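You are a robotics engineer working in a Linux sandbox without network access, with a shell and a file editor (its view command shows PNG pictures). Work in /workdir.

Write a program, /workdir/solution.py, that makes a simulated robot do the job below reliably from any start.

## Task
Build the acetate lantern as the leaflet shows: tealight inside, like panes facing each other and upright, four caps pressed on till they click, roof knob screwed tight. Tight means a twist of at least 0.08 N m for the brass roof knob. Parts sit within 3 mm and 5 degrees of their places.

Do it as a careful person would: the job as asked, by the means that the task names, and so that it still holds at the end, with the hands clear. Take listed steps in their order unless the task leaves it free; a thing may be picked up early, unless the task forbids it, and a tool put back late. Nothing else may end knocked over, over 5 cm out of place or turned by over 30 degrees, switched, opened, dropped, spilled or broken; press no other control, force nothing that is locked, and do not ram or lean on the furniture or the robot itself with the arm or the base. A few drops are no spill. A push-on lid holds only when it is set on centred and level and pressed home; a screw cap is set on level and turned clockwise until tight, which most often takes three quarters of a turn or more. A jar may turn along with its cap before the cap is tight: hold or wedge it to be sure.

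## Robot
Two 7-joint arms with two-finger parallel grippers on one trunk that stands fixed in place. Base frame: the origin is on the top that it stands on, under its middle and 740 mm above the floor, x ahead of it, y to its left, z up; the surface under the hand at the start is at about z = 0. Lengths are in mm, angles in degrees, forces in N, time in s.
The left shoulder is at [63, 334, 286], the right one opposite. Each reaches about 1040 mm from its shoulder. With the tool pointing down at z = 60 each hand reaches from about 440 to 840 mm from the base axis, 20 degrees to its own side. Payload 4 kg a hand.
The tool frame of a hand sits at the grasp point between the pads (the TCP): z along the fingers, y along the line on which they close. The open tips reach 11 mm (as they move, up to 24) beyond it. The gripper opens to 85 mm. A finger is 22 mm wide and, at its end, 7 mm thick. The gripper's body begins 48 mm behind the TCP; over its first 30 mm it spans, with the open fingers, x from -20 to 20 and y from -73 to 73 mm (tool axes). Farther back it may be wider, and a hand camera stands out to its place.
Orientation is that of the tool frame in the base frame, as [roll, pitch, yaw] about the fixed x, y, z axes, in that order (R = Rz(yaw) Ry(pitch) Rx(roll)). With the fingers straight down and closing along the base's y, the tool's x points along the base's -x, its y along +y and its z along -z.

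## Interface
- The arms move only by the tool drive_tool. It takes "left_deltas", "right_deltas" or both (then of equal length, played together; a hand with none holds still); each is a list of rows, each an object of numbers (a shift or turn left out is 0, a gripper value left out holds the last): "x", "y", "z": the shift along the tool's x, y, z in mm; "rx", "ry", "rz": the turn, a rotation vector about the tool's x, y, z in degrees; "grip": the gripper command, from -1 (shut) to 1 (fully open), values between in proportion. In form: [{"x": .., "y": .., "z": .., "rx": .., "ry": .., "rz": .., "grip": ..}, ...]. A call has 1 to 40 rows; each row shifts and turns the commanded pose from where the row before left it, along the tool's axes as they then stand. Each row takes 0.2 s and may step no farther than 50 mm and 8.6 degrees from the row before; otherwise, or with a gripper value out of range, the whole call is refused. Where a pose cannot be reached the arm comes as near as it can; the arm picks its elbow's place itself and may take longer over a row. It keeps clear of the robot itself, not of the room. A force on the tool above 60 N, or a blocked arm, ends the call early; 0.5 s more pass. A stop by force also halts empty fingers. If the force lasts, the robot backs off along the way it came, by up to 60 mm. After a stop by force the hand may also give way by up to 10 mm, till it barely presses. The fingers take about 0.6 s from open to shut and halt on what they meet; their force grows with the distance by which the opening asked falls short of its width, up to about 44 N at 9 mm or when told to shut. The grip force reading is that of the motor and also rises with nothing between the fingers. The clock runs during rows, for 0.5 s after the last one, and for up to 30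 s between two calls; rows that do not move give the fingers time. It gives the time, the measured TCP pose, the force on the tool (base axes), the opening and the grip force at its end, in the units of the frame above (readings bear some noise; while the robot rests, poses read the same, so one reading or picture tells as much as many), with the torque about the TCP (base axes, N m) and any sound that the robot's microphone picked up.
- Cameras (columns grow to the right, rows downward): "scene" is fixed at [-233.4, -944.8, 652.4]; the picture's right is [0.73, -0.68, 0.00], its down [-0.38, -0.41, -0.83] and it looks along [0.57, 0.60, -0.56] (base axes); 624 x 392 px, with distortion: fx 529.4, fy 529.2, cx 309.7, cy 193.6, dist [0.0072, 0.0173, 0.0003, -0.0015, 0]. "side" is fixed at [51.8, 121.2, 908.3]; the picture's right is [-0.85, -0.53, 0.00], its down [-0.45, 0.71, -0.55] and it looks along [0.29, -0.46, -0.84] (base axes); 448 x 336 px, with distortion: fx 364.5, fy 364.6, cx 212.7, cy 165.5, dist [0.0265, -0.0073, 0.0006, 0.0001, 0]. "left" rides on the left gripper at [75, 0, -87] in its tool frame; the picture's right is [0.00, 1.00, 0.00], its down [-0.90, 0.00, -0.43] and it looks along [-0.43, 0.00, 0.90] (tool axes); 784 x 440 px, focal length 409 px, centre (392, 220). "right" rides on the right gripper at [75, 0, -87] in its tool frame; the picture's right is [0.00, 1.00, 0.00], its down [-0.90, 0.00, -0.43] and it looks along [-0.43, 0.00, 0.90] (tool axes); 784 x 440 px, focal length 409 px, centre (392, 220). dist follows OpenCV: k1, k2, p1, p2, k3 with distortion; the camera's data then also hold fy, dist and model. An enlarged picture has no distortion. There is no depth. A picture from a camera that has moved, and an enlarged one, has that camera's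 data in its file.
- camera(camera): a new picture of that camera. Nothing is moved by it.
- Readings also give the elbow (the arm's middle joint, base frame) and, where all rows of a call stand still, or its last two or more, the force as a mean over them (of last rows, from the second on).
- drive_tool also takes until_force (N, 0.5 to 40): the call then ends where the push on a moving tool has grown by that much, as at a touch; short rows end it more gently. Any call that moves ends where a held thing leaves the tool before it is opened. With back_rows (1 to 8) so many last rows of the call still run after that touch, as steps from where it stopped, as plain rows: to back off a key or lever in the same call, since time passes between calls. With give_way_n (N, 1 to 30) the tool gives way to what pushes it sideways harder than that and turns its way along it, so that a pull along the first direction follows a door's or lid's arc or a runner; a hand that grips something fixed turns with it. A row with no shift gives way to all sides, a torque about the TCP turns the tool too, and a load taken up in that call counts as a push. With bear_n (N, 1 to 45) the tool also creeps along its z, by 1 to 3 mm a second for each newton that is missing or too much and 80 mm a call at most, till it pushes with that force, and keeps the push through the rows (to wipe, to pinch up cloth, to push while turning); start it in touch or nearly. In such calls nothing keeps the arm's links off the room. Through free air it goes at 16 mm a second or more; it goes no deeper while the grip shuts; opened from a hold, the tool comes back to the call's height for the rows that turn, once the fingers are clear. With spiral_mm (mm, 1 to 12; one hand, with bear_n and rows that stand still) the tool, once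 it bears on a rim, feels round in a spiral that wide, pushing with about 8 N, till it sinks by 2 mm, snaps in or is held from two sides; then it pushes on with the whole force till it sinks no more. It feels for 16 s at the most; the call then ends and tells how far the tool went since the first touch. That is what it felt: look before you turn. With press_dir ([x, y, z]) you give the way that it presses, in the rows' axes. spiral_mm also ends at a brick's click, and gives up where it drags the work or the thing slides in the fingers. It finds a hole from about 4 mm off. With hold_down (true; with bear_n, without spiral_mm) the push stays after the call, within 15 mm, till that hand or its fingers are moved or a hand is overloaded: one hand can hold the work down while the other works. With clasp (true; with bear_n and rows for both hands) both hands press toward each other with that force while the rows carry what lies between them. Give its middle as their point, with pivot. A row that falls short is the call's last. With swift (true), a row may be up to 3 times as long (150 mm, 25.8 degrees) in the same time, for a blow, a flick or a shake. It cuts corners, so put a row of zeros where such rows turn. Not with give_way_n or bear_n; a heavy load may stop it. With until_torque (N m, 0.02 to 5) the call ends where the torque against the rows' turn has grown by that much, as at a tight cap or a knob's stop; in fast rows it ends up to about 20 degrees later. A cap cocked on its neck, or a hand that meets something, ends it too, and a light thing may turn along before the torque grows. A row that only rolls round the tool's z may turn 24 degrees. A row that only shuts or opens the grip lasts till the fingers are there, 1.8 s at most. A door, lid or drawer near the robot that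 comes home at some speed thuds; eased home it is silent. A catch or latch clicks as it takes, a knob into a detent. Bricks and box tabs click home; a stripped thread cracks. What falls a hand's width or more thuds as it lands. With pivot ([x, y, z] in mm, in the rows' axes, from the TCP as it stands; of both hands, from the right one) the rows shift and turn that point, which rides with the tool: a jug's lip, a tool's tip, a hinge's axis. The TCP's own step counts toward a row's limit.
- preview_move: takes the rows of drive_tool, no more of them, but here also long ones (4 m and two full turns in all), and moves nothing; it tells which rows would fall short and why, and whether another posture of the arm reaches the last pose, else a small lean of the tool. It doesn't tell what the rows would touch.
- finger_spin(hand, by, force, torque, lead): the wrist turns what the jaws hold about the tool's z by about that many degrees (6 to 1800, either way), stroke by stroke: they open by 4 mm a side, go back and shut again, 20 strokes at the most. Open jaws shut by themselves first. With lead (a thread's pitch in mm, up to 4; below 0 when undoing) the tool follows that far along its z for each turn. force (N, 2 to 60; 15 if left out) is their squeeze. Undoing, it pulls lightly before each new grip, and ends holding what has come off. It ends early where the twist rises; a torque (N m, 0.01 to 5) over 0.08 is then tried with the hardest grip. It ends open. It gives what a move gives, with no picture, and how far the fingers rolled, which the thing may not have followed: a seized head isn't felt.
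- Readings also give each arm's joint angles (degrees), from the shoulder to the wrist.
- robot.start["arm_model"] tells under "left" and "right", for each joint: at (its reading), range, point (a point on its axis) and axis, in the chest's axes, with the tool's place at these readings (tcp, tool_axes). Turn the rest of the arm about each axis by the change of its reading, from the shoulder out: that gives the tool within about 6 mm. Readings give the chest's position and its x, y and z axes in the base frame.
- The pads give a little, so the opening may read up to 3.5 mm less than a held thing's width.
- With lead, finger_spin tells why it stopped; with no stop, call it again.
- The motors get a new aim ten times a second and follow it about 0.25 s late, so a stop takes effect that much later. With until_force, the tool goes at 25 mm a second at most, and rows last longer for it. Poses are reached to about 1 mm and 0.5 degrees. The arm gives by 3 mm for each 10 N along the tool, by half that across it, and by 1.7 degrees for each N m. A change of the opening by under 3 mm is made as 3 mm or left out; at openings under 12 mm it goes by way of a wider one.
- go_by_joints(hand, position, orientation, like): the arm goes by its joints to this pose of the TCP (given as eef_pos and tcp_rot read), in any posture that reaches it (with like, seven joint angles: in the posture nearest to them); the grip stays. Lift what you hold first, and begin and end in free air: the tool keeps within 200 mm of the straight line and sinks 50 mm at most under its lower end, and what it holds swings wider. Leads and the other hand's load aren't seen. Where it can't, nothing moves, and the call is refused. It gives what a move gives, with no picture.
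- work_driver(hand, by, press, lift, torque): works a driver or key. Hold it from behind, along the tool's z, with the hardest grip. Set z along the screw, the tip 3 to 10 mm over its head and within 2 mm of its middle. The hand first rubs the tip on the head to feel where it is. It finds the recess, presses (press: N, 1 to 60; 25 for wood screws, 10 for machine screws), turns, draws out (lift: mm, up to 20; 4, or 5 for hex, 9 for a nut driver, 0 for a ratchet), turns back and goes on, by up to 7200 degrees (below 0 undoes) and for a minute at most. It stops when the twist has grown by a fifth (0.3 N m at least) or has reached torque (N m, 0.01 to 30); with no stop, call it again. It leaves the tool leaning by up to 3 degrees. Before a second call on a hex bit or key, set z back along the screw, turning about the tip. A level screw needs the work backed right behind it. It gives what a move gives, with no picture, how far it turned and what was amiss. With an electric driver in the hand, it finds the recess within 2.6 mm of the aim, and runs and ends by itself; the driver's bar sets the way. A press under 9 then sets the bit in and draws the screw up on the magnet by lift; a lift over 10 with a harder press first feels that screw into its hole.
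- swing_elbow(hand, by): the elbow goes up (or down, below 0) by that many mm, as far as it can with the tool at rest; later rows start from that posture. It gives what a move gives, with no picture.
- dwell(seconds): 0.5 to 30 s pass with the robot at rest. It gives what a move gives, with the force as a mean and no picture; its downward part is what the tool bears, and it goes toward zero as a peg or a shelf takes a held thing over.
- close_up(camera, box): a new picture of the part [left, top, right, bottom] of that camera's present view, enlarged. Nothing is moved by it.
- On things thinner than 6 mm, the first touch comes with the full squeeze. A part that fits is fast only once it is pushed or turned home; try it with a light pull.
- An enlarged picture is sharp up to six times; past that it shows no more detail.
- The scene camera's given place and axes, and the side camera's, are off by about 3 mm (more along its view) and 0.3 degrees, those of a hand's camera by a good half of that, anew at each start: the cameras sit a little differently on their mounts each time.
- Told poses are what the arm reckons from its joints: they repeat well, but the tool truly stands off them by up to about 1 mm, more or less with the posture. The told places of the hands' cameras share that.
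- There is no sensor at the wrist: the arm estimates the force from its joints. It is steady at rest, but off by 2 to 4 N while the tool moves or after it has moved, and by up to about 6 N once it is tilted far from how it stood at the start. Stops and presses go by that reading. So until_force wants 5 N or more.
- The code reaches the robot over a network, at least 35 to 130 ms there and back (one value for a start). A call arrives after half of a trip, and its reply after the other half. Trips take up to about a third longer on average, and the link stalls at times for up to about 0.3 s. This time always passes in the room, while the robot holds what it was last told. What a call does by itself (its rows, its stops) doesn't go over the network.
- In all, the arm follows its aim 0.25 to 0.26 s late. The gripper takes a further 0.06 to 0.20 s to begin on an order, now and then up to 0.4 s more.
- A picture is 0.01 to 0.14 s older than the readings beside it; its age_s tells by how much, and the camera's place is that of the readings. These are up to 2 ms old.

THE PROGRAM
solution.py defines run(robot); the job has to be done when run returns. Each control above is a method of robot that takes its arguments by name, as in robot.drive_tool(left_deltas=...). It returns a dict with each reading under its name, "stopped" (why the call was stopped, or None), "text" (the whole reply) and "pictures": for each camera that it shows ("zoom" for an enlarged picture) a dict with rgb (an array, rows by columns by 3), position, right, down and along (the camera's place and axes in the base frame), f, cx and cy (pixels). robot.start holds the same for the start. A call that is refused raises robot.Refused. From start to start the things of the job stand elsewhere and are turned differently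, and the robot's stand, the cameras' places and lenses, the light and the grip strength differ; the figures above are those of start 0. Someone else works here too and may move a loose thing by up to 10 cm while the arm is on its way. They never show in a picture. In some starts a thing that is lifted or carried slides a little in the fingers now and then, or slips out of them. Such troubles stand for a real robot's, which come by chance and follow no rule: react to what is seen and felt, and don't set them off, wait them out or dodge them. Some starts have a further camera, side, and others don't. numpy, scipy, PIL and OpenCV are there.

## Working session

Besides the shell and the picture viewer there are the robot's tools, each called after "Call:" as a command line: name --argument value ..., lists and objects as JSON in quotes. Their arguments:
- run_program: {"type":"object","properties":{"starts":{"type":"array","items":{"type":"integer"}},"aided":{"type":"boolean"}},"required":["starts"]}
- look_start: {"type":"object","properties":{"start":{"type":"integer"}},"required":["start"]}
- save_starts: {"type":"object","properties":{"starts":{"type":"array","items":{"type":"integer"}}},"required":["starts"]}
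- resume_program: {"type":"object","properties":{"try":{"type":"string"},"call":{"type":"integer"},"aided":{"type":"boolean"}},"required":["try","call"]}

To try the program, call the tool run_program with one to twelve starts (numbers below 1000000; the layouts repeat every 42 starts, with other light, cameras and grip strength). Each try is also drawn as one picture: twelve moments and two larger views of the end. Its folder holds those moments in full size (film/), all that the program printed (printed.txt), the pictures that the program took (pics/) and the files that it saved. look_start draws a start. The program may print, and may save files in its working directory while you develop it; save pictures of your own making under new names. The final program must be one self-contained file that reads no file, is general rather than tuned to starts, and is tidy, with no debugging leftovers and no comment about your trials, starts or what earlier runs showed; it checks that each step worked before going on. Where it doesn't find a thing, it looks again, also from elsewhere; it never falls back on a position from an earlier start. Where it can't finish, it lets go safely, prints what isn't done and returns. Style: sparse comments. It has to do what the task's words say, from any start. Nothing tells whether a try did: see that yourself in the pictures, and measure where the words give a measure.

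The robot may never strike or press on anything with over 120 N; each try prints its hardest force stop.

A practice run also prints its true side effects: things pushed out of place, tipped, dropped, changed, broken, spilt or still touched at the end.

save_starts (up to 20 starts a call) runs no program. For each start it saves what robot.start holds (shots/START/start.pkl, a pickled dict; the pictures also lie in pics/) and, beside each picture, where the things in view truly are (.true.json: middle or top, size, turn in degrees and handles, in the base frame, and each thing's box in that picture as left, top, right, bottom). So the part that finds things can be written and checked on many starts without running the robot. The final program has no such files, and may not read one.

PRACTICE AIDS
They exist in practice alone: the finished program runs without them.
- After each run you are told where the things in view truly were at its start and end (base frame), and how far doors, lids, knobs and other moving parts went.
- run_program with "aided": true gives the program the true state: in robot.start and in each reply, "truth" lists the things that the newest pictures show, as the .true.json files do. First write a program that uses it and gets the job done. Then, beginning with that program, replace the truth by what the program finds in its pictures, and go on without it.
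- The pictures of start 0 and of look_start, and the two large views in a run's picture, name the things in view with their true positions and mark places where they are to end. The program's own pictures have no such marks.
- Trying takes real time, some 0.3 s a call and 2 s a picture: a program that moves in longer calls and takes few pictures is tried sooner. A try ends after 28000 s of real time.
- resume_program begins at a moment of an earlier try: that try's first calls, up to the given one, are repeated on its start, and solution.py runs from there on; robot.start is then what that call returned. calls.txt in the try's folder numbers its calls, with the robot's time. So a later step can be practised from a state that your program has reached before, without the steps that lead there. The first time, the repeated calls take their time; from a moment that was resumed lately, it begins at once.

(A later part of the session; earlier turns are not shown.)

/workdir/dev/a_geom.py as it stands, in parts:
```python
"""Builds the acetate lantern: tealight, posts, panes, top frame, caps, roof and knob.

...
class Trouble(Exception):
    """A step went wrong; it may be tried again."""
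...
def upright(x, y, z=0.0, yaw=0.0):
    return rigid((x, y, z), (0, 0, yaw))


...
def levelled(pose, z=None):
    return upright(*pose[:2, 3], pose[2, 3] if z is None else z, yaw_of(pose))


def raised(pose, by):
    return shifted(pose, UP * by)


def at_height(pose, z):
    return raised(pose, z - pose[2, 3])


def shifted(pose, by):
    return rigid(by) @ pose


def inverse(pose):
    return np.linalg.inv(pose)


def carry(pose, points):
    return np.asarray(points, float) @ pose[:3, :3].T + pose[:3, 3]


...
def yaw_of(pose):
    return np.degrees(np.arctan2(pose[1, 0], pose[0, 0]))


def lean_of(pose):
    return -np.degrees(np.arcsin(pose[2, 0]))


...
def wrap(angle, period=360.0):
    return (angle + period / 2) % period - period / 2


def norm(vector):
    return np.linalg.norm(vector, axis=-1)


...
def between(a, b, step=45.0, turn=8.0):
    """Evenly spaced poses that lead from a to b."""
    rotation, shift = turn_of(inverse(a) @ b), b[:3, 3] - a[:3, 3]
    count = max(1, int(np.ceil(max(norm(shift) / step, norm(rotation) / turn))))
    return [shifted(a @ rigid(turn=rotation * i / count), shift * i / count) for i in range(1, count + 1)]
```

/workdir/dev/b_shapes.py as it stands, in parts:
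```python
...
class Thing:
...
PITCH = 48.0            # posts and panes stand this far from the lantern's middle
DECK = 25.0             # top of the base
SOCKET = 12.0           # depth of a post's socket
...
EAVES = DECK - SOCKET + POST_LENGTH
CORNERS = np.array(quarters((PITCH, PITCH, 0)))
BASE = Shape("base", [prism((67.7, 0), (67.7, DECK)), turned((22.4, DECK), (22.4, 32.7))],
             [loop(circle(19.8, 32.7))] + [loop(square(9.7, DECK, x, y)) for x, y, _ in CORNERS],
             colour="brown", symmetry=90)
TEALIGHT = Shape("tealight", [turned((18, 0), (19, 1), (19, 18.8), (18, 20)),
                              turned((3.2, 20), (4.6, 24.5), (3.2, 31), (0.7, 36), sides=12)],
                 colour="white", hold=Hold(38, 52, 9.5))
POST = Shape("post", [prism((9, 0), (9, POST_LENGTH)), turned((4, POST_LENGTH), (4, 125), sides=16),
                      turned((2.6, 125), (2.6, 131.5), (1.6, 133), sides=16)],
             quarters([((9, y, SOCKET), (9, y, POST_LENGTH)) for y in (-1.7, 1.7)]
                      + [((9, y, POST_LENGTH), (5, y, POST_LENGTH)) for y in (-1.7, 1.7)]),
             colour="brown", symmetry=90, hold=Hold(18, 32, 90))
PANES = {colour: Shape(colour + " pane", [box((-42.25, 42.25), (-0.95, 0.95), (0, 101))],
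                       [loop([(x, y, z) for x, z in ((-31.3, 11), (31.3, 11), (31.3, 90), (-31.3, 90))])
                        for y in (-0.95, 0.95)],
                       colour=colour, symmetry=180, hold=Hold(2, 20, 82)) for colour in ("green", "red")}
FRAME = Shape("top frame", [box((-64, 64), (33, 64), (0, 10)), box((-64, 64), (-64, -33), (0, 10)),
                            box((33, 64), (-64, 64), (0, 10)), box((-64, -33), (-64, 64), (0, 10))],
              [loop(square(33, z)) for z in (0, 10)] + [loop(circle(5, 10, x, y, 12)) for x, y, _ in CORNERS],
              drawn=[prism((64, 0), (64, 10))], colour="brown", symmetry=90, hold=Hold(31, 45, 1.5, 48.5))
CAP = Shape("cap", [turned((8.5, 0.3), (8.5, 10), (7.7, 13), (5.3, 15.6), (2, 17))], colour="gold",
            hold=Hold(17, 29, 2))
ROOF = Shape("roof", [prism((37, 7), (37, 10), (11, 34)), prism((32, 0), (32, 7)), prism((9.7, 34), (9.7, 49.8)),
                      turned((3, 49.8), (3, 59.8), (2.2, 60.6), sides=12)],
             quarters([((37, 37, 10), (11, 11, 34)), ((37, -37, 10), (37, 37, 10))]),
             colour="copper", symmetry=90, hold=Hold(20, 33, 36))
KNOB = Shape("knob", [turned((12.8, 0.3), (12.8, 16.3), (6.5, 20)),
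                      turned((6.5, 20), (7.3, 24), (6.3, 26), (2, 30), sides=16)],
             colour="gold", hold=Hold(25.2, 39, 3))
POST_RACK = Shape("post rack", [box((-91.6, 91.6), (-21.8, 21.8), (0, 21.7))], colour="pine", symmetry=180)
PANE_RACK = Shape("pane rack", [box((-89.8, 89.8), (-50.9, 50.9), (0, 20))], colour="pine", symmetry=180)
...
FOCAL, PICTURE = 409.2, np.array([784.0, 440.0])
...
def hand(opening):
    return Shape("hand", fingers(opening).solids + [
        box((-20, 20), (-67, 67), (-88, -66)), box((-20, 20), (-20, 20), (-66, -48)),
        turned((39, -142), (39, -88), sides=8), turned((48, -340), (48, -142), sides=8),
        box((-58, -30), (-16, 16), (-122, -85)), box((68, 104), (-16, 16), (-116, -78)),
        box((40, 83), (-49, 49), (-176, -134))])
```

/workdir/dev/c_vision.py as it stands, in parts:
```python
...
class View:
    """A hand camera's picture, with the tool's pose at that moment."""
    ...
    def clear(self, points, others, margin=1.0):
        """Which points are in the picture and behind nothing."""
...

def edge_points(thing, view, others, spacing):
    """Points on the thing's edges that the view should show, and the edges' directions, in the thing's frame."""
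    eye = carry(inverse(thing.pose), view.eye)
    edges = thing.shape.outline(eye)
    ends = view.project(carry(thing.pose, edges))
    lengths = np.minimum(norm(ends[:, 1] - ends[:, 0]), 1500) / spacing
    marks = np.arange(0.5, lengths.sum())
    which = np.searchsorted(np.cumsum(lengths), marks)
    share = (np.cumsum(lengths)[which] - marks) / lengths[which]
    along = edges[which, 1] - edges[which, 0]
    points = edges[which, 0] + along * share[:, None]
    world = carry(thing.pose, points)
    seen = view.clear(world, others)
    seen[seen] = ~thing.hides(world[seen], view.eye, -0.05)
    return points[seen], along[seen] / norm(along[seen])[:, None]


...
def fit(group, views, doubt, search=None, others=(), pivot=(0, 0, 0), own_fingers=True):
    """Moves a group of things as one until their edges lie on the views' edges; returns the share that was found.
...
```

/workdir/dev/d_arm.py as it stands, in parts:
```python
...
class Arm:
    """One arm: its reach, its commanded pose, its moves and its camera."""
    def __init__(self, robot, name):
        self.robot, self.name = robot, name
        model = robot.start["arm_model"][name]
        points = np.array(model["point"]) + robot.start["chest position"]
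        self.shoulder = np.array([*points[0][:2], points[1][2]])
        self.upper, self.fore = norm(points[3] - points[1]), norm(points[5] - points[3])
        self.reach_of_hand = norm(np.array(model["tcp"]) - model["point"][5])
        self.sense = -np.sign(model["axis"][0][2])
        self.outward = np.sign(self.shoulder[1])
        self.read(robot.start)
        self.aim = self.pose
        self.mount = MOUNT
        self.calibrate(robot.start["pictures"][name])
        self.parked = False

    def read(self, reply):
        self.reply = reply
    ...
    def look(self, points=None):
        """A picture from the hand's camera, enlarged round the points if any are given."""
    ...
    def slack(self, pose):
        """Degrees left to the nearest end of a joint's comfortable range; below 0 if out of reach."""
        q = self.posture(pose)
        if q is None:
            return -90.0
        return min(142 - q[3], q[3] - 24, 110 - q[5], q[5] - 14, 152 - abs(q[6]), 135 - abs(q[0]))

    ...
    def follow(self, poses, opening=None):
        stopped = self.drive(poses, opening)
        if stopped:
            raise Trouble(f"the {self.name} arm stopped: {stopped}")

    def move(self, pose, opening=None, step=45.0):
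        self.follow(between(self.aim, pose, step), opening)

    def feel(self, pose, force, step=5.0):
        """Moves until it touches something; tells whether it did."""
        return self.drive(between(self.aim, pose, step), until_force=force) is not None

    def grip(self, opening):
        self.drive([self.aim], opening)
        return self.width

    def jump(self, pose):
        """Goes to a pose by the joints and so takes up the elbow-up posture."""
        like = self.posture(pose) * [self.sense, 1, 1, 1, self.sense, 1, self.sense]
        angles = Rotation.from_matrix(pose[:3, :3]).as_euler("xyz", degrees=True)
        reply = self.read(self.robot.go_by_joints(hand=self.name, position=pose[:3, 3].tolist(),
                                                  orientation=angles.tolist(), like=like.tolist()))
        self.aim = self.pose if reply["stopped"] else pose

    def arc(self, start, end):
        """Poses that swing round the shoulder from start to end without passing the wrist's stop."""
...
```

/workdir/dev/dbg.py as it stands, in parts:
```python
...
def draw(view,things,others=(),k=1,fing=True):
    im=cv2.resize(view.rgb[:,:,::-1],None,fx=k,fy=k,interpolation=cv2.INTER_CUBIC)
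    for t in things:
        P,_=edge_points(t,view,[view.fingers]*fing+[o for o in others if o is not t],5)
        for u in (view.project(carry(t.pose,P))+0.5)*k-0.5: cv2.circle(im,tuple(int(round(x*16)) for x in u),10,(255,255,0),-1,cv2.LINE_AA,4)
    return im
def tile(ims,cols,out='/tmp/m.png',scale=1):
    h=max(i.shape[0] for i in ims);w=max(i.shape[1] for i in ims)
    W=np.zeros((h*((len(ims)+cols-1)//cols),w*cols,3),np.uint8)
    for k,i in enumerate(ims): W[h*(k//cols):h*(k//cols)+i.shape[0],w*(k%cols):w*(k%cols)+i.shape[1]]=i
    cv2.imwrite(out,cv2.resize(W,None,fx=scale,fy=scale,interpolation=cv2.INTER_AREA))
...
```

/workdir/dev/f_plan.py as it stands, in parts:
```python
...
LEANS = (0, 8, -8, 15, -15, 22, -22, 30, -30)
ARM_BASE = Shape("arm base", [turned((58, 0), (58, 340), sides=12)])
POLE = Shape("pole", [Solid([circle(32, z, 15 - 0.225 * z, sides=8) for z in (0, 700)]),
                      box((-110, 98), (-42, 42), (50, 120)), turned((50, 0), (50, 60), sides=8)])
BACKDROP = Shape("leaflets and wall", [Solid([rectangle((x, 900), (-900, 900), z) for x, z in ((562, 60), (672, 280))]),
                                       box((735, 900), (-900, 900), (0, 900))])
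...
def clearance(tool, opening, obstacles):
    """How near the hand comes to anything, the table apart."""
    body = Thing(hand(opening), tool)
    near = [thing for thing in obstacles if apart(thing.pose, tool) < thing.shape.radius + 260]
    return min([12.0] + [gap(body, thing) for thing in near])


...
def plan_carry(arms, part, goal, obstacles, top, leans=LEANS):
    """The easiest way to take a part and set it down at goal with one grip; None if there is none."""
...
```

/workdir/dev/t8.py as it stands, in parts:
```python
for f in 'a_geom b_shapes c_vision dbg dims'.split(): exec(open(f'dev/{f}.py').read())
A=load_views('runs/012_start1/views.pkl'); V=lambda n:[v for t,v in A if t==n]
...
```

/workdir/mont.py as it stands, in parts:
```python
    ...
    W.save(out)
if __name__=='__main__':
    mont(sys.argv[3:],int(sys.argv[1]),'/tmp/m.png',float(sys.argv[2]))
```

```bash
cd /workdir; cat > dev/g_job.py <<'E'


# ---------------------------------------------------------------- the job

Seat = collections.namedtuple("Seat", "name shape pose depth guides")
POST_SPREAD = 0.3       # posts go this far outward in their sockets, which leaves the panes more room
POSTS = [f"post {n + 1}" for n in range(4)]
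STEPS = [
    [Seat("tealight", TEALIGHT, upright(0, 0, DECK), 8, ["base"])],
    [Seat(POSTS[n], POST, upright(*CORNERS[n, :2] * (1 + POST_SPREAD / PITCH), DECK - SOCKET), SOCKET, ["base"])
     for n in range(4)],
    *[[Seat(f"pane {n + 1}", PANES[colour], upright(0, 0, DECK, 90 * n) @ upright(0, PITCH), EAVES - DECK,
            [POSTS[n], POSTS[(n + 1) % 4]]) for n in sides] for colour, sides in (("green", (0, 2)), ("red", (1, 3)))],
    [Seat("top frame", FRAME, upright(0, 0, EAVES), 19, POSTS)],
    [Seat(f"cap {n + 1}", CAP, upright(*CORNERS[n, :2], EAVES + 10), 9, [POSTS[n]]) for n in range(4)],
    [Seat("roof", ROOF, upright(0, 0, EAVES + 3), 7, ["top frame"])],
    [Seat("knob", KNOB, upright(0, 0, EAVES + 53), 11, ["roof"])],
]


def crown(thing, depth=21):
    """The corners of a thing's upper part."""
    corners = thing.shape.corners
    return carry(thing.pose, corners[corners[:, 2] > thing.shape.height - depth])


def around(points, margin):
    return np.vstack([points + margin * np.array(way) for way in ((1, 0, 0), (-1, 0, 0), (0, 1, 0), (0, -1, 0))])


class Job:
    def __init__(self, robot):
        self.robot = robot
        self.arms = [Arm(robot, name) for name in ("left", "right")]
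        self.fixed = [Thing(ARM_BASE, upright(*arm.shoulder[:2])) for arm in self.arms]
        self.fixed += [Thing(POLE, np.eye(4)), Thing(BACKDROP, np.eye(4))]
        self.loose, self.built = [], {}

    def things(self, *but):
        return [thing for thing in self.loose + list(self.built.values()) if thing not in but]

    def top(self, *but):
        return 14 + max([60.0] + [carry(t.pose, t.shape.corners)[:, 2].max() for t in self.things(*but)])

    def travel(self, arm, pose, opening=None, load=None):
        """Goes up, over everything that stands about, and down to pose."""
        for other in self.arms:
            if other is not arm and not other.parked:
                self.park(other)
        self.swing(arm, pose, opening, load)

    def swing(self, arm, pose, opening=None, load=None):
        def aloft(tool):
            points = carry(tool, hand(2).corners)
            if load:
                points = np.vstack([points, carry(tool @ arm.held, load.shape.corners)])
            return raised(tool, max(0.0, self.top(load) - points[:, 2].min()))

        start, end = aloft(arm.aim), aloft(pose)
        poses = (between(arm.aim, start) + [start]) * bool(start[2, 3] > arm.aim[2, 3] + 1)
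        poses += arm.arc(start, end)
        poses += ([end] + between(end, pose)) * bool(end[2, 3] > pose[2, 3] + 1)
        arm.follow(poses, opening)

    def park(self, arm):
        self.swing(arm, arm.around(60 * arm.outward, 325, 410, -22), 85)
        arm.parked = True

    def survey(self):
        left, right = self.arms
        views = []
        for arm in self.arms:
            arm.move(at_height(arm.aim, 380))
        for arm, heading in ((right, -60), (left, -60), (left, 0), (left, 60), (right, 0), (right, 60)):
            pose = arm.around(heading, 325, 410, -22)
            if heading == -60:
                arm.jump(pose)
            else:
                arm.follow(arm.arc(arm.aim, pose))
            views.append(arm.look())
        left.parked = True
        self.loose = stub_find(self, views)
        self.built["base"] = next(thing for thing in self.loose if thing.shape is BASE)
        self.loose.remove(self.built["base"])

    def goal(self, seat):
        """Where a part is to end, going by the parts that guide it."""
        nominal = levelled(self.built["base"].pose) @ seat.pose
        if seat.guides == ["base"]:
            return nominal
        places = np.array([carry(self.built[name].pose, (0, 0, self.built[name].shape.height - 15))
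                           for name in seat.guides])
        if len(places) == 1:
            yaw = wrap(yaw_of(self.built[seat.guides[0]].pose) - yaw_of(nominal), 90)
        else:
            spokes = carry(inverse(nominal), places) - carry(inverse(nominal), places.mean(0))
            yaw = np.mean(wrap(np.degrees(np.arctan2(spokes[:, 1], spokes[:, 0])), 45))
        return upright(*places.mean(0)[:2], nominal[2, 3], yaw_of(nominal) + yaw)

    def take(self, plan, part):
        arm, hold = plan.arm, part.shape.hold
        part.pose = plan.source
        tool = part.pose @ plan.grasp
        self.travel(arm, at_height(tool, max(self.top() + 30, tool[2, 3] + 60)), hold.opening)
        view = arm.look(around(carry(part.pose, part.shape.corners), 10))
        tilt = 3 if part.shape in PANES.values() else 0.1
        turn = 3 if part.shape.symmetry else 0
        before = part.pose.copy() #dbg
        share = fit([part], [view], (4, 4, 0.4, tilt, 0.1, turn), {0: 6, 1: 6, 3: 3} if tilt > 1 else {0: 6, 1: 6},
                    self.things(), pivot=(0, 0, 7))
        debug("take", view, [part], self.things(), share, ps(inverse(before) @ part.pose)) #dbg
        if share < 0.5:
            raise Trouble(f"the {part.shape.name} is not where it was")
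        stand = upright(*carry(part.pose, (0, 0, 7))[:2], plan.source[2, 3], yaw_of(part.pose))
        tool = stand @ plan.grasp
        arm.follow(between(arm.aim, at_height(tool, arm.aim[2, 3])))
        arm.move(raised(tool, part.shape.height - hold.tips + 12))
        for height in (6, 0):
            if arm.steer(raised(tool, height), force=9):
                raise Trouble(f"the fingers met something on their way down to the {part.shape.name}")
        arm.held = inverse(arm.pose) @ stand
        width = arm.grip(0)
        log("grip", width, "err", ps(inverse(tool) @ arm.pose), arm.force) #dbg
        if not max(hold.width - 3.5, 0.7) < width < hold.width + 2:
            raise Trouble(f"the fingers missed the {part.shape.name}")
        arm.held[1, 3] = plan.grasp[1, 3]
        arm.move(raised(arm.aim, 22), step=8)

    def vantage(self, arm, hover, part, guides):
        """A pose near hover from which the camera sees the guides past the fingers and their load."""
        sights = [crown(guide) for guide in guides]
        best = None
        for ahead, aside, up in itertools.product((0, 35, 70), (0, 40, -40, 85, -85, 130, -130), (0, 45)):
            tool = shifted(hover, carry(upright(0, 0, 0, yaw_of(hover)), (ahead, aside, up)))
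            if arm.slack(tool) < 0 or clearance(tool, round(arm.width), self.fixed) < 5:
                continue
            view = View(BLANK, tool, arm.mount, arm.width)
            blockers = [view.fingers, Thing(part.shape, tool @ arm.held)]
            seen = [view.clear(points, blockers, 3).mean() for points in sights]
            merit = min(seen) + np.mean(seen) - norm(np.array([ahead, aside, up])) / 350
            if best is None or merit > best[0]:
                best = merit, tool
        return best[1] if best else hover

    def find_lantern(self, views, others=()):
        group = list(self.built.values())
        level = levelled(group[0].pose, 0) @ inverse(group[0].pose)
        for thing in group:
            thing.pose = level @ thing.pose
        before = group[0].pose.copy() #dbg
        share = fit(group, views, (4, 4, 0.6, 0.08, 0.08, 2), {0: 5, 1: 5}, [*self.things(), *others])
        debug("lantern", views[-1], group, [*self.things(), *others], share, ps(inverse(before) @ group[0].pose)) #dbg
        if share < 0.5:
            raise Trouble("the lantern is not where it was")

    def find_load(self, arm, part, view):
        part.pose = view.tool @ arm.held
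        hold = part.shape.hold
        before = part.pose.copy() #dbg
        share = fit([part], [view], (1, 0.3, 0.3, 0.15, 0.3, 0.4 if part.shape.symmetry else 0), {0: 2, 1: 1},
                    pivot=(0, hold.offset, hold.tips + 10))
        debug("load", view, [part], [], share, ps(inverse(before) @ part.pose)) #dbg
        arm.held = inverse(view.tool) @ part.pose

    def put(self, plan, part, seat):
        arm = plan.arm
        guides = [self.built[name] for name in seat.guides]
        likeness = inverse(self.goal(seat)) @ plan.target
        hover = raised(plan.target @ inverse(arm.held), seat.depth + 25)
        spot = self.vantage(arm, hover, part, guides)
        log("vantage", spot[:3, 3] - hover[:3, 3]) #dbg
        self.travel(arm, spot, load=part)
        views = [arm.look(around(np.vstack([crown(guide) for guide in guides]), 14))]
        part.pose = arm.pose @ arm.held
        self.find_lantern(views, [part])
        for guide in guides:
            if guide.shape is not BASE:
                before = guide.pose.copy() #dbg
                share = fit([guide], views, (0.7, 0.7, 0.1, 0.1, 0.1, 1), others=self.things())
                debug("guide", views[0], [guide], self.things(), share, ps(inverse(before) @ guide.pose)) #dbg
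        goal = self.goal(seat) @ likeness
        arm.move(raised(goal @ inverse(arm.held), seat.depth + 25))
        self.find_load(arm, part, arm.look(around(carry(arm.pose @ arm.held, part.shape.corners), 4)))
        for height in (12, 6, 2.5):
            arm.steer(raised(goal, seat.depth + height), arm.held)
            log("steer", ps(inverse(goal) @ arm.pose @ arm.held), arm.force) #dbg
        if part.shape is KNOB:
            self.screw(arm, goal)
        else:
            touched = arm.steer(raised(goal, max(seat.depth - 5, 0)), arm.held, force=7, step=1.5)
            log("enter", touched, ps(inverse(goal) @ arm.pose @ arm.held), arm.force) #dbg
            if not touched and seat.depth > 12:
                touched = arm.feel(arm.aim_for(raised(goal, 4), arm.held, False), 9)
                log("slide", touched, ps(inverse(goal) @ arm.pose @ arm.held), arm.force) #dbg
            if not touched:
                touched = arm.feel(arm.aim_for(raised(goal, -4), arm.held, False), 6, 1.2)
                log("seat", touched, ps(inverse(goal) @ arm.pose @ arm.held), arm.force) #dbg
            if part.shape is CAP:
                arm.feel(raised(arm.aim, -18), 26, 2)
                log("press", ps(inverse(goal) @ arm.pose @ arm.held), arm.force, arm.reply["text"][:300]) #dbg
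            arm.move(raised(arm.aim, max(0.0, arm.pose[2, 3] - arm.aim[2, 3] - 0.3)))
        part.pose = arm.pose @ arm.held
        log("rest", ps(inverse(goal) @ part.pose), arm.force) #dbg
        arm.grip(part.shape.hold.opening)
        arm.move(raised(arm.aim, max(70, self.top() + 30 - arm.aim[2, 3])))
        view = arm.look(around(np.vstack([carry(part.pose, part.shape.corners), *map(crown, guides)]), 8))
        self.find_lantern([view], [part])
        part.pose = self.goal(seat) @ likeness
        share = fit([part], [view], (1.5, 1.5, 0.6, 0.3, 0.3, 2 if part.shape.symmetry else 0), {0: 2, 1: 2}, self.things())
        debug("check", view, [part], self.things(), share, ps(inverse(self.goal(seat) @ likeness) @ part.pose)) #dbg
        self.loose.remove(part)
        self.built[seat.name] = part

    def screw(self, arm, goal):
        arm.feel(arm.aim_for(goal, arm.held, False), 6, 1.2)
        log("knob on", ps(inverse(goal) @ arm.pose @ arm.held), arm.force) #dbg
        for _ in range(2):
            arm.read(self.robot.finger_spin(hand=arm.name, by=1800, force=20, torque=0.15, lead=1.5))
            arm.aim = arm.pose
            log("spin", ps(inverse(goal) @ arm.pose @ arm.held), arm.reply["stopped"], arm.reply["text"][:500]) #dbg

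    def build(self):
        self.survey()
        for step in STEPS:
            while seats := [seat for seat in step if seat.name not in self.built]:
                parts = [thing for thing in self.loose if thing.shape is seats[0].shape]
                plans = [(plan_carry(self.arms, part, self.goal(seat), self.fixed + self.things(part), self.top(),
                                     (0,) if part.shape is KNOB else LEANS), part, seat)
                         for part, seat in zip(parts, seats)]
                plan, part, seat = min([entry for entry in plans if entry[0]], key=lambda entry: entry[0].cost)
                log("==", seat.name, plan.arm.name, round(lean_of(plan.grasp)), round(plan.cost, 1), "t", plan.arm.reply["t"]) #dbg
                self.take(plan, part)
                self.put(plan, part, seat)
        for arm in self.arms:
            self.park(arm)


def run(robot):
    Job(robot).build()
E
python3 - <<'E'
p='dev/d_arm.py'; s=open(p).read()
s=s.replace('''    def grip(self, opening):''','''    def aim_for(self, pose, held=np.eye(4), trim=True):
        """The aim that brings what is held to pose, allowing for how far the arm now stands off its aim."""
        aim = pose @ inverse(held)
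        if not trim:
            return at_height(self.aim, aim[2, 3] + self.lag[2])
        self.lag = np.clip((self.aim @ held - self.pose @ held)[:3, 3], -2, 2)
        return shifted(aim, self.lag)

    def steer(self, pose, held=np.eye(4), force=None, step=5.0):
        aim = self.aim_for(pose, held)
        return self.feel(aim, force, step) if force else self.move(aim, step=step)

    def grip(self, opening):''')
s=s.replace('''        self.parked = False

    def read''','''        self.parked, self.held, self.lag = False, None, np.zeros(3)

    def read''')
open(p,'w').write(s)
p='dev/c_vision.py'; s=open(p).read()
s=s.replace('''def edge_points(''','''BLANK = {"rgb": np.zeros((110, 196, 3), np.uint8), "f": FOCAL / 4, "cx": 98, "cy": 55}


def edge_points(''')
open(p,'w').write(s)
E
cat > dev/z_debug.py <<'E'


import pickle, time #dbg
np.set_printoptions(precision=2, suppress=True, linewidth=170) #dbg
def ps(T): return np.r_[T[:3,3],Rotation.from_matrix(T[:3,:3]).as_euler('xyz',degrees=True)] #dbg
_n=[0]; _f=open('log.txt','w') #dbg
def log(*a): #dbg
    s=' '.join(('%.2f'%x if isinstance(x,float) else '['+' '.join('%.2f'%v for v in x.ravel())+']' if isinstance(x,np.ndarray) else str(x)) for x in a) #dbg
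    _f.write(s+'\n'); _f.flush() #dbg
def debug(tag,view,things,others,*info): #dbg
    _n[0]+=1; log(' ',_n[0],tag,things[0].shape.name if things else '',*info) #dbg
    pickle.dump(dict(tag=tag,png=cv2.imencode('.png',view.rgb)[1],f=view.f,c=view.centre+.5,tool=view.tool,mount=inverse(view.tool)@view.camera,opening=view.opening,things=[(t.shape.name,t.pose) for t in things],others=[(t.shape.name,t.pose) for t in others if t not in things]),open('d%03d.pkl'%_n[0],'wb')) #dbg
E
cat > dev/y_stub.py <<'E'
KIND={'lantern base':BASE,'lantern post':POST,'battery tealight':TEALIGHT,'green lantern pane':PANES['green'],'red lantern pane':PANES['red'],'lantern top frame':FRAME,'copper lantern roof':ROOF,'gold post cap':CAP,'brass roof knob':KNOB}
_T={}
_look=Arm.look
def _l(self,points=None):
    v=_look(self,points)
    if points is None:
        for t in self.robot.dwell(seconds=0.5).get('truth',[]): _T[(t['name'],tuple(t['centre']))]=t
    return v
Arm.look=_l
def stub_find(job,views):
    pickle.dump([('s',dict(rgb=v.rgb,f=v.f,cx=v.centre[0]+.5,cy=v.centre[1]+.5),v.tool,inverse(v.tool)@v.camera,v.opening) for v in views],open('survey.pkl','wb'))
    for t in job.robot.start['truth']: _T[(t['name'],tuple(t['centre']))]=t
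    T=list(_T.values()); log([(t['name'],t['centre']) for t in T if t['name'] not in KIND or 'knob' in t['name']])
    out=[Thing(KIND[t['name']],upright(*t['centre'][:2],t['foot_top_z'][0],t['yaw'])) for t in T if t['name'] in KIND]
    for rack,names in((POST_RACK,('post',)),(PANE_RACK,('green pane','red pane'))):
        P=np.array([t.place for t in out if t.shape.name in names])
        u=np.linalg.svd(P-P.mean(0))[2][0]; out.append(Thing(rack,upright(*P.mean(0)[:2],0,np.degrees(np.arctan2(u[1],u[0])))))
    return out
E
cat > mk.sh <<'E'
cd /workdir; cat dev/a_geom.py dev/b_shapes.py dev/c_vision.py $(ls dev/c2_*.py 2>/dev/null) dev/d_arm.py dev/f_plan.py dev/g_job.py dev/z_debug.py "$@" > solution.py; cd /tmp && python3 -c "exec(open('/workdir/solution.py').read())"
E
sh mk.sh dev/y_stub.py
```

```text
(no output)
```

Call:
run_program --starts '[1,9]' --aided true

```text
start 1: the program crashed; ended at 123 s after 84 calls; force stops 0; side effects: none; picture: runs/013_start1/film.png
truly, at the start (base frame, mm): lantern base middle [274.0, 7.0, 17.0], turned -85.0 degrees; lantern post middle [173.0, 156.0, 72.0], turned -80.0 degrees; lantern post middle [219.0, 164.0, 72.0], turned -80.0 degrees; lantern post middle [264.0, 172.0, 72.0], turned -80.0 degrees; lantern post middle [309.0, 180.0, 72.0], turned -80.0 degrees; battery tealight middle [471.0, 306.0, 18.0], turned 13.0 degrees; green lantern pane middle [353.0, -215.0, 55.0], turned -67.0 degrees; green lantern pane middle [264.0, -252.0, 55.0], turned -67.0 degrees; red lantern pane middle [309.0, -233.0, 55.0], turned -67.0 degrees; red lantern pane middle [397.0, -197.0, 55.0], turned -67.0 degrees; lantern top frame middle [443.0, -2.0, 5.0], turned -89.0 degrees; copper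 lantern roof middle [443.0, 200.0, 31.0], turned 118.0 degrees; gold post cap middle [506.0, -191.0, 9.0], turned 129.0 degrees; gold post cap middle [405.0, -367.0, 9.0], turned -121.0 degrees; gold post cap middle [322.0, -391.0, 9.0], turned -39.0 degrees; gold post cap middle [292.0, -107.0, 9.0], turned 132.0 degrees
truly, at the end (base frame, mm): lantern base middle [274.0, 7.0, 17.0], turned -85.0 degrees; lantern post middle [173.0, 156.0, 72.0], turned -80.0 degrees; lantern post middle [364.0, 29.0, 28.0], turned -175.0 degrees; lantern post middle [264.0, 172.0, 72.0], turned -80.0 degrees; lantern post middle [309.0, 180.0, 72.0], turned -80.0 degrees; battery tealight middle [275.0, 7.0, 44.0], turned -5.0 degrees; green lantern pane middle [353.0, -215.0, 55.0], turned -67.0 degrees; green lantern pane middle [264.0, -252.0, 55.0], turned -67.0 degrees; red lantern pane middle [309.0, -233.0, 55.0], turned -67.0 degrees; red lantern pane middle [397.0, -197.0, 55.0], turned -67.0 degrees; lantern top frame middle [443.0, -2.0, 5.0], turned -89.0 degrees; copper lantern roof middle [443.0, 200.0, 31.0], turned 118.0 degrees; gold post cap middle [506.0, -191.0, 9.0], turned 129.0 degrees; gold post cap middle [405.0, -367.0, 9.0], turned -121.0 degrees; gold post cap middle [322.0, -391.0, 9.0], turned -39.0 degrees; gold post cap middle [292.0, -107.0, 9.0], turned 132.0 degrees
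Traceback (most recent call last):
  File "solution.py", line 914, in run
    Job(robot).build()
    ~~~~~~~~~~~~~~~~^^
  File "solution.py", line 907, in build
    self.take(plan, part)
    ~~~~~~~~~^^^^^^^^^^^^
  File "solution.py", line 795, in take
    raise Trouble(f"the fingers met something on their way down to the {part.shape.name}")
<run_path>.Trouble: the fingers met something on their way down to the post

start 9: the program crashed; ended at 175 s after 141 calls; force stops 0; side effects: lan post3 is still touched; picture: runs/013_start9/film.png
truly, at the start (base frame, mm): lantern base middle [296.0, -5.0, 17.0], turned -92.0 degrees; lantern post middle [229.0, 198.0, 72.0], turned -119.0 degrees; lantern post middle [270.0, 176.0, 72.0], turned -119.0 degrees; lantern post middle [310.0, 154.0, 72.0], turned -119.0 degrees; lantern post middle [350.0, 132.0, 72.0], turned -119.0 degrees; battery tealight middle [156.0, -7.0, 18.0], turned 170.0 degrees; green lantern pane middle [305.0, -149.0, 55.0], turned -92.0 degrees; green lantern pane middle [209.0, -145.0, 55.0], turned -92.0 degrees; red lantern pane middle [257.0, -147.0, 55.0], turned -92.0 degrees; red lantern pane middle [353.0, -151.0, 55.0], turned -92.0 degrees; lantern top frame middle [453.0, -3.0, 5.0], turned -96.0 degrees; copper lantern roof middle [437.0, 320.0, 31.0], turned 40.0 degrees; gold post cap middle [55.0, -204.0, 9.0], turned -11.0 degrees; gold post cap middle [154.0, -182.0, 9.0], turned -101.0 degrees; gold post cap middle [404.0, -173.0, 9.0], turned 121.0 degrees; gold post cap middle [497.0, -237.0, 9.0], turned 86.0 degrees
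truly, at the end (base frame, mm): lantern base middle [296.0, -5.0, 17.0], turned -92.0 degrees; lantern post middle [342.0, -55.0, 80.0], turned -93.0 degrees; lantern post middle [346.0, 41.0, 80.0], turned 177.0 degrees; lantern post middle [248.0, -12.0, 35.0], turned 179.0 degrees; lantern post middle [246.0, -49.0, 110.0], turned -92.0 degrees; battery tealight middle [297.0, -5.0, 44.0], turned -172.0 degrees; green lantern pane middle [305.0, -149.0, 55.0], turned -92.0 degrees; green lantern pane middle [209.0, -145.0, 55.0], turned -92.0 degrees; red lantern pane middle [257.0, -147.0, 55.0], turned -92.0 degrees; red lantern pane middle [353.0, -151.0, 55.0], turned -92.0 degrees; lantern top frame middle [453.0, -3.0, 5.0], turned -96.0 degrees; copper lantern roof middle [437.0, 320.0, 31.0], turned 40.0 degrees; gold post cap middle [55.0, -204.0, 9.0], turned -11.0 degrees; gold post cap middle [154.0, -182.0, 9.0], turned -101.0 degrees; gold post cap middle [404.0, -173.0, 9.0], turned 121.0 degrees; gold post cap middle [497.0, -237.0, 9.0], turned 86.0 degrees
Traceback (most recent call last):
  File "solution.py", line 914, in run
    Job(robot).build()
    ~~~~~~~~~~~~~~~~^^
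  File "solution.py", line 908, in build
    self.put(plan, part, seat)
    ~~~~~~~~^^^^^^^^^^^^^^^^^^
  File "solution.py", line 860, in put
    arm.steer(raised(goal, seat.depth + height), arm.held)
    ~~~~~~~~~^^^^^^^^^^^^^^^^^^^^^^^^^^^^^^^^^^^^^^^^^^^^^
  File "solution.py", line 560, in steer
    return self.feel(aim, force, step) if force else self.move(aim, step=step)
                                                     ~~~~~~~~~^^^^^^^^^^^^^^^^
  File "solution.py", line 544, in move
    self.follow(between(self.aim, pose, step), opening)
    ~~~~~~~~~~~^^^^^^^^^^^^^^^^^^^^^^^^^^^^^^^^^^^^^^^^
  File "solution.py", line 541, in follow
    raise Trouble(f"the {self.name} arm stopped: {stopped}")
<run_path>.Trouble: the right arm stopped: the arm fell short
```

```bash
cd /workdir; cut -c1-260 runs/013_start1/log.txt; echo; cut -c1-200 runs/013_start9/log.txt; tail -n 4 runs/013_start1/calls.txt | cut -c1-300
```

```text
[]
== tealight left 8 6.90 t 30.40
  1 take tealight 0.97 [-0.75 0.01 -2.13 0.03 0.02 0.00]
grip 36.80 err [-0.05 0.22 0.03 0.00 -0.10 0.00] [0.10 0.20 -1.00]
vantage [36.25 16.90 45.00]
  2 lantern base 0.98 [-0.49 0.24 -0.20 0.03 0.05 0.30]
  3 load tealight 0.94 [-0.52 -0.02 -2.15 -0.04 -1.42 0.00]
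steer [0.46 -0.20 20.00 0.06 0.18 -0.31] [0.30 1.60 -0.20]
steer [-0.17 -0.36 13.60 0.06 0.18 -0.21] [0.40 1.00 -0.40]
steer [0.57 -0.40 11.00 -0.04 0.08 -0.30] [0.40 0.70 -0.70]
enter False [-0.30 0.40 2.70 0.06 0.08 -0.31] [0.40 0.30 -1.20]
seat True [-0.61 0.44 -0.80 0.06 0.08 -0.31] [-0.20 1.00 0.00]
rest [-0.66 0.35 -0.80 0.06 0.08 -0.31] [0.00 0.90 -0.20]
  4 lantern base 0.99 [-0.30 0.06 -0.08 0.04 0.01 -0.04]
  5 check tealight 0.98 [0.38 0.60 -0.44 0.03 -0.15 -0.00]
== post 2 right 0 4.40 t 45.80
  6 take post 0.95 [-0.81 -0.06 -0.99 0.05 -0.00 -0.59]
grip 18.00 err [-2.63 -0.74 -0.26 0.40 -0.10 -0.19] [-0.50 0.50 1.30]
vantage [39.82 3.80 0.00]
  7 lantern base 0.84 [1.43 -0.76 -0.35 -0.21 -0.05 0.14]
  8 load post 0.90 [-0.11 -0.59 -1.13 0.05 -0.01 0.18]
steer [0.76 3.10 24.65 0.35 -0.31 0.20] [0.30 0.50 -0.30]
steer [1.59 3.43 17.55 0.35 -0.31 0.20] [-0.10 0.10 -0.20]
steer [1.54 2.93 14.35 0.35 -0.31 0.20] [0.10 0.60 0.40]
enter True [1.86 3.10 12.45 0.35 -0.31 0.20] [0.10 0.70 1.30]
rest [1.86 3.10 12.45 0.35 -0.31 0.20] [0.20 0.80 1.30]
  9 lantern base 0.93 [0.17 0.19 -0.52 -0.11 -0.14 0.01]
  10 check post 0.13 [2.33 -0.22 0.18 0.90 0.02 3.61]
== post 1 right 0 3.90 t 114.20
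  11 take post 0.95 [-0.31 -0.49 -0.95 -0.05 -0.02 -0.33]

[]
== tealight right 15 6.80 t 40.00
  1 take tealight 0.94 [0.07 0.37 -1.46 -0.03 0.05 -0.00]
grip 36.70 err [0.22 0.17 -0.18 -0.00 0.20 -0.00] [-1.80 -0.60 0.80]
vantage [0.00 0.00 45.00]
  2 lantern base 0.99 [-0.47 0.10 0.74 0.03 -0.01 0.03]
  3 load tealight 0.84 [-0.86 -0.03 -1.69 -0.42 -1.28 0.01]
steer [-0.24 -0.67 19.63 -0.03 -0.08 -0.23] [-1.90 -0.80 -0.60]
steer [0.16 0.30 14.22 -0.03 -0.18 -0.23] [-2.80 -0.80 -0.20]
steer [-0.05 0.38 10.52 -0.03 -0.18 -0.23] [-0.40 -0.50 -0.70]
enter False [-0.35 -0.16 2.63 -0.13 -0.08 -0.21] [-2.10 -1.60 -0.50]
seat True [-0.28 0.04 -0.88 -0.03 -0.18 -0.23] [-3.20 -1.70 1.10]
rest [-0.28 0.04 -0.88 -0.03 -0.18 -0.23] [-3.30 -1.70 0.80]
  4 lantern base 0.99 [-0.05 -0.32 0.66 -0.01 -0.01 0.05]
  5 check tealight 0.99 [0.68 -0.35 -0.87 -0.01 -0.16 -0.00]
== post 2 right 0 4.10 t 69.60
  6 take post 0.94 [0.16 -0.39 -0.74 -0.12 -0.01 0.55]
grip 18.10 err [0.09 0.07 -0.76 0.00 -0.20 0.05] [-0.60 -1.00 0.10]
vantage [39.98 -1.37 0.00]
  7 lantern base 0.86 [0.65 -0.02 -0.29 -0.10 -0.05 -0.09]
  8 load post 0.92 [-0.35 0.17 -1.21 0.09 -0.07 0.15]
steer [0.12 0.02 23.28 0.19 -0.07 0.20] [-2.00 -1.10 -0.30]
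steer [0.12 0.12 18.38 0.19 -0.07 0.20] [-3.70 0.20 0.40]
steer [-0.19 0.41 14.18 0.29 -0.07 0.20] [0.50 -0.70 0.30]
enter False [-0.46 -0.19 7.38 0.29 -0.07 -0.20] [-1.50 -1.70 1.40]
seat False [-0.16 -0.18 0.38 0.29 -0.07 -0.20] [-2.70 0.20 5.90]
rest [-0.26 -0.29 0.38 0.19 -0.07 -0.20] [-1.80 1.00 0.00]
  9 lantern base 0.88 [-0.06 0.31 0.43 -0.02 0.09 0.03]
  10 check post 0.91 [-0.57 0.06 -0.51 -0.14 0.05 -0.16]
== post 1 right 0 4.10 t 100.30
  11 take post 0.93 [-0.01 0.11 -0.81 -0.02 0.00 0.47]
grip 18.10 err [-0.13 -0.15 0.24 0.10 0.00 0.07] [-1.50 -0.60 0.80]
vantage [0.00 0.00 0.00]
  12 lantern base 0.98 [-0.52 0.10 0.63 0.03 -0.03 -0.04]
  13 load post 0.91 [-0.03 -0.37 -0.90 -0.17 -0.10 -0.07]
steer [0.20 0.52 23.67 -0.17 0.10 0.02] [0.50 -0.30 -2.20]
steer [-0.68 -0.01 18.27 -0.17 0.10 0.02] [-1.30 -0.20 1.40]
steer [0.45 -0.78 14.97 -0.17 0.10 0.02] [-1.70 -1.40 0.20]
enter True [0.02 -0.09 10.17 -0.17 0.10 0.02] [-2.20 -0.80 -0.10]
rest [0.03 0.01 10.17 -0.07 0.10 0.02] [-2.30 -0.70 0.00]
  14 lantern base 0.95 [0.01 -0.30 0.75 -0.03 -0.02 0.00]
  15 check post 0.87 [-0.02 0.30 -0.24 -0.08 0.10 -0.34]
== post 3 right 0 4.40 t 126.80
  16 take post 0.96 [-0.11 -0.31 -0.86 -0.13 0.02 0.43]
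grip 18.10 err [-0.29 -0.19 0.24 0.20 0.00 0.03] [-0.60 -0.90 -0.70]
vantage [-39.97 1.43 0.00]
  17 lantern base 0.89 [-0.53 0.14 1.00 -0.21 0.16 -0.13]
  18 load post 0.95 [-0.25 -0.35 -0.86 0.08 -0.09 0.12]
steer [0.03 -0.52 23.64 0.08 0.21 0.30] [-2.20 0.20 -1.20]
steer [-0.30 0.17 17.94 0.08 0.21 0.30] [-1.10 0.40 0.20]
steer [0.31 -0.12 15.24 0.08 0.11 0.30] [-1.20 0.50 -0.20]
enter True [0.11 -0.02 6.64 0.08 0.21 0.30] [-0.30 -1.20 0.60]
rest [0.31 -0.02 6.54 0.08 0.11 0.30] [-0.20 -1.20 0.50]
  19 lantern base 0.90 [0.44 0.06 1.03 -0.21 0.06 0.09]
  20 check post 0.40 [0.32 -0.25 0.42 -1.08 -0.08 -0.25]
== post 4 right 0 4.70 t 153.70
  21 take post 0.89 [-0.08 -0.61 -0.85 -0.07 -0.01 0.39]
grip 18.10 err [-0.21 0.13 0.24 -0.20 0.00 -0.21] [-3.00 -0.80 0.00]
vantage [0.00 0.00 0.00]
  22 lantern base 0.96 [-0.03 -0.39 0.89 -0.15 0.05 0.16]
  23 load post 0.95 [-0.11 0.29 -0.89 -0.02 -0.04 -0.28]
steer [1.00 -0.23 29.02 -0.22 -0.04 0.12] [-3.30 -0.80 11.80]
81 118.6 s drive_tool
82 119.3 s drive_tool
83 121.9 s drive_tool
84 122.8 s drive_tool
```

```bash
cd /workdir; cat > show.py <<'E'
import sys
for f in 'a_geom b_shapes c_vision dbg'.split(): exec(open(f'/workdir/dev/{f}.py').read())
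SH={s.name:s for s in [v for v in globals().values() if isinstance(v,Shape)]+list(PANES.values())}
def load(run,n):
    d=pickle.load(open(glob.glob(f'/workdir/runs/{run}*/d{int(n):03d}.pkl')[0],'rb'))
    v=View(dict(rgb=cv2.imdecode(d['png'],1),f=d['f'],cx=d['c'][0],cy=d['c'][1]),d['tool'],d['mount'],d['opening'])
    mk=lambda L:[Thing(SH[n],p) for n,p in L if n in SH]
    return v,mk(d['things']),mk(d['others']),d['tag']
if __name__=='__main__':
    cols,scale=int(sys.argv[1]),float(sys.argv[2]); ims=[]
    for a in sys.argv[3:]:
        if '_' in a: run=a; continue
        v,T,O,tag=load(run,a.strip('r')); im=draw(v,[] if 'r' in a else T,T+O); cv2.putText(im,f'{run} {a} {tag}',(4,16),0,.55,(0,255,255),1); ims.append(im)
    tile(ims,cols,scale=scale)
E
python3 show.py 3 0.8 013_start9 16 17 18 19 20 013_start1 1 3 7 8
```

```text
(no output)
```

View /tmp/m.png

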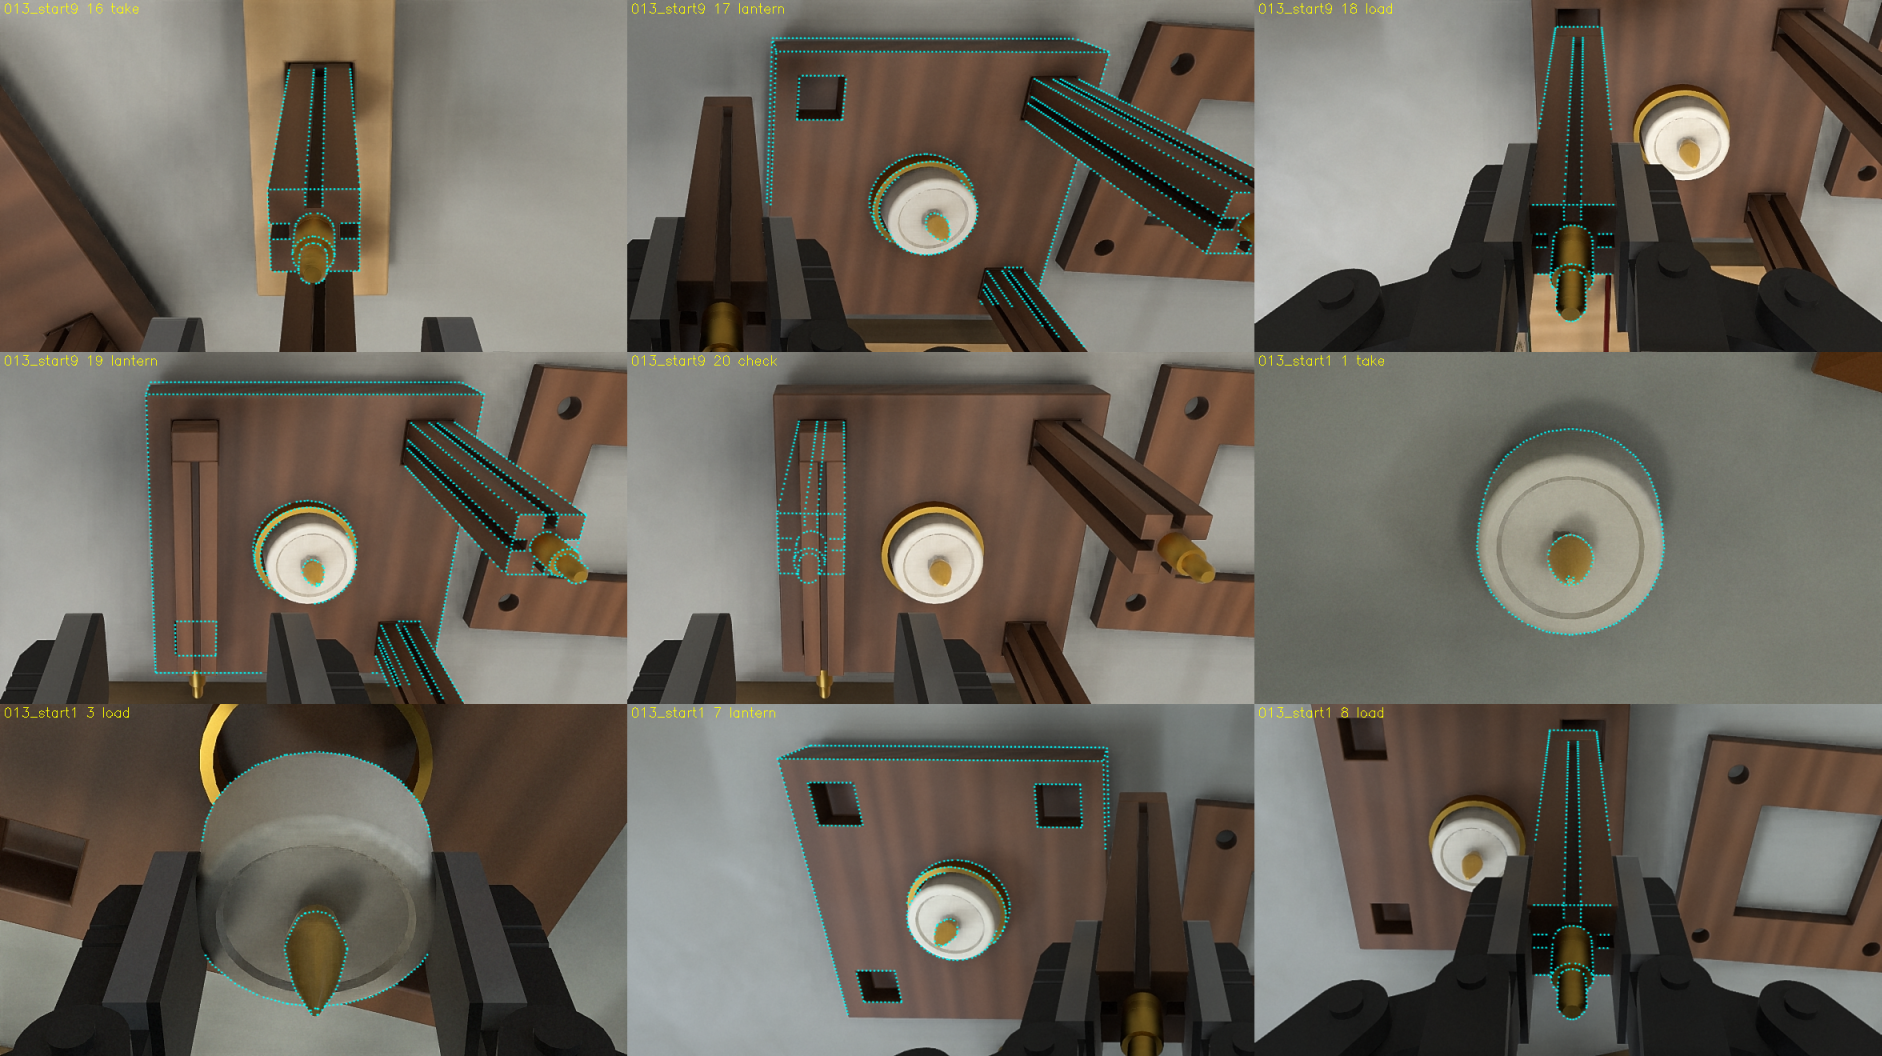

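```bash
cd /workdir; cat > /tmp/exp.py <<'E'
def run(robot):
    J=Job(robot); L,R=J.arms
    J.loose=stub_find(J,[]); J.built['base']=B=next(t for t in J.loose if t.shape is BASE); J.loose.remove(B)
    for a in J.arms: a.move(at_height(a.aim,380))
    L.jump(L.around(60,325,410,-22)); L.parked=True
    R.jump(R.around(30,325,410,-22)); log('after jump',ps(inverse(R.aim)@R.pose),R.reply['text'][:200]); R.read(robot.dwell(seconds=2)); log('dwell',ps(inverse(R.aim)@R.pose))
    part=[t for t in J.loose if t.shape is POST][1]; goal=B.pose@upright(-45,0,DECK)
    p=plan_carry([R],part,goal,J.fixed+J.things(part),J.top(),(0,))
    J.travel(R,at_height(p.source@p.grasp,200)); R.read(robot.dwell(seconds=1)); log('after travel',ps(inverse(R.aim)@R.pose)); R.aim=R.pose
    J.take(p,part); goal=p.target
    J.travel(R,raised(goal@inverse(R.held),50),load=part); R.read(robot.dwell(seconds=1)); log('after travel',ps(inverse(R.aim)@R.pose)); R.aim=R.pose
    J.find_load(R,part,R.look(around(carry(R.pose@R.held,part.shape.corners),4)))
    foot=lambda:(inverse(R.aim@R.held)@R.pose@R.held)[:3,3]
    for k in range(14):
        R.move(raised(R.aim,-3),step=1.5); a=foot(); j=np.array(R.reply['right_joint angles']); R.read(robot.dwell(seconds=0.5)); log(k,a,foot(),R.force,j)
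    t=R.feel(raised(R.aim,-16),7,1.5); log(t,ps(inverse(goal)@R.pose@R.held),R.force,R.reply['text'][:420].replace('\n','|'))
    for k in range(12):
        R.move(raised(R.aim,-1.2)); log('press',(inverse(goal)@R.pose@R.held)[:3,3],(inverse(goal)@R.aim@R.held)[2,3],R.force,R.width)
    R.move(raised(R.aim,25)); R.held0=R.held
    v=R.look(around(carry(R.pose@R.held,part.shape.corners),4)); part.pose=v.tool@R.held; b=part.pose.copy()
    s=fit([part],[v],(1,.3,5,.15,1,.4),{0:2,2:12},pivot=(0,0,100)); debug('slid',v,[part],[],s,ps(inverse(b)@part.pose))
E
sh mk.sh dev/y_stub.py /tmp/exp.py
```

```text
(no output)
```

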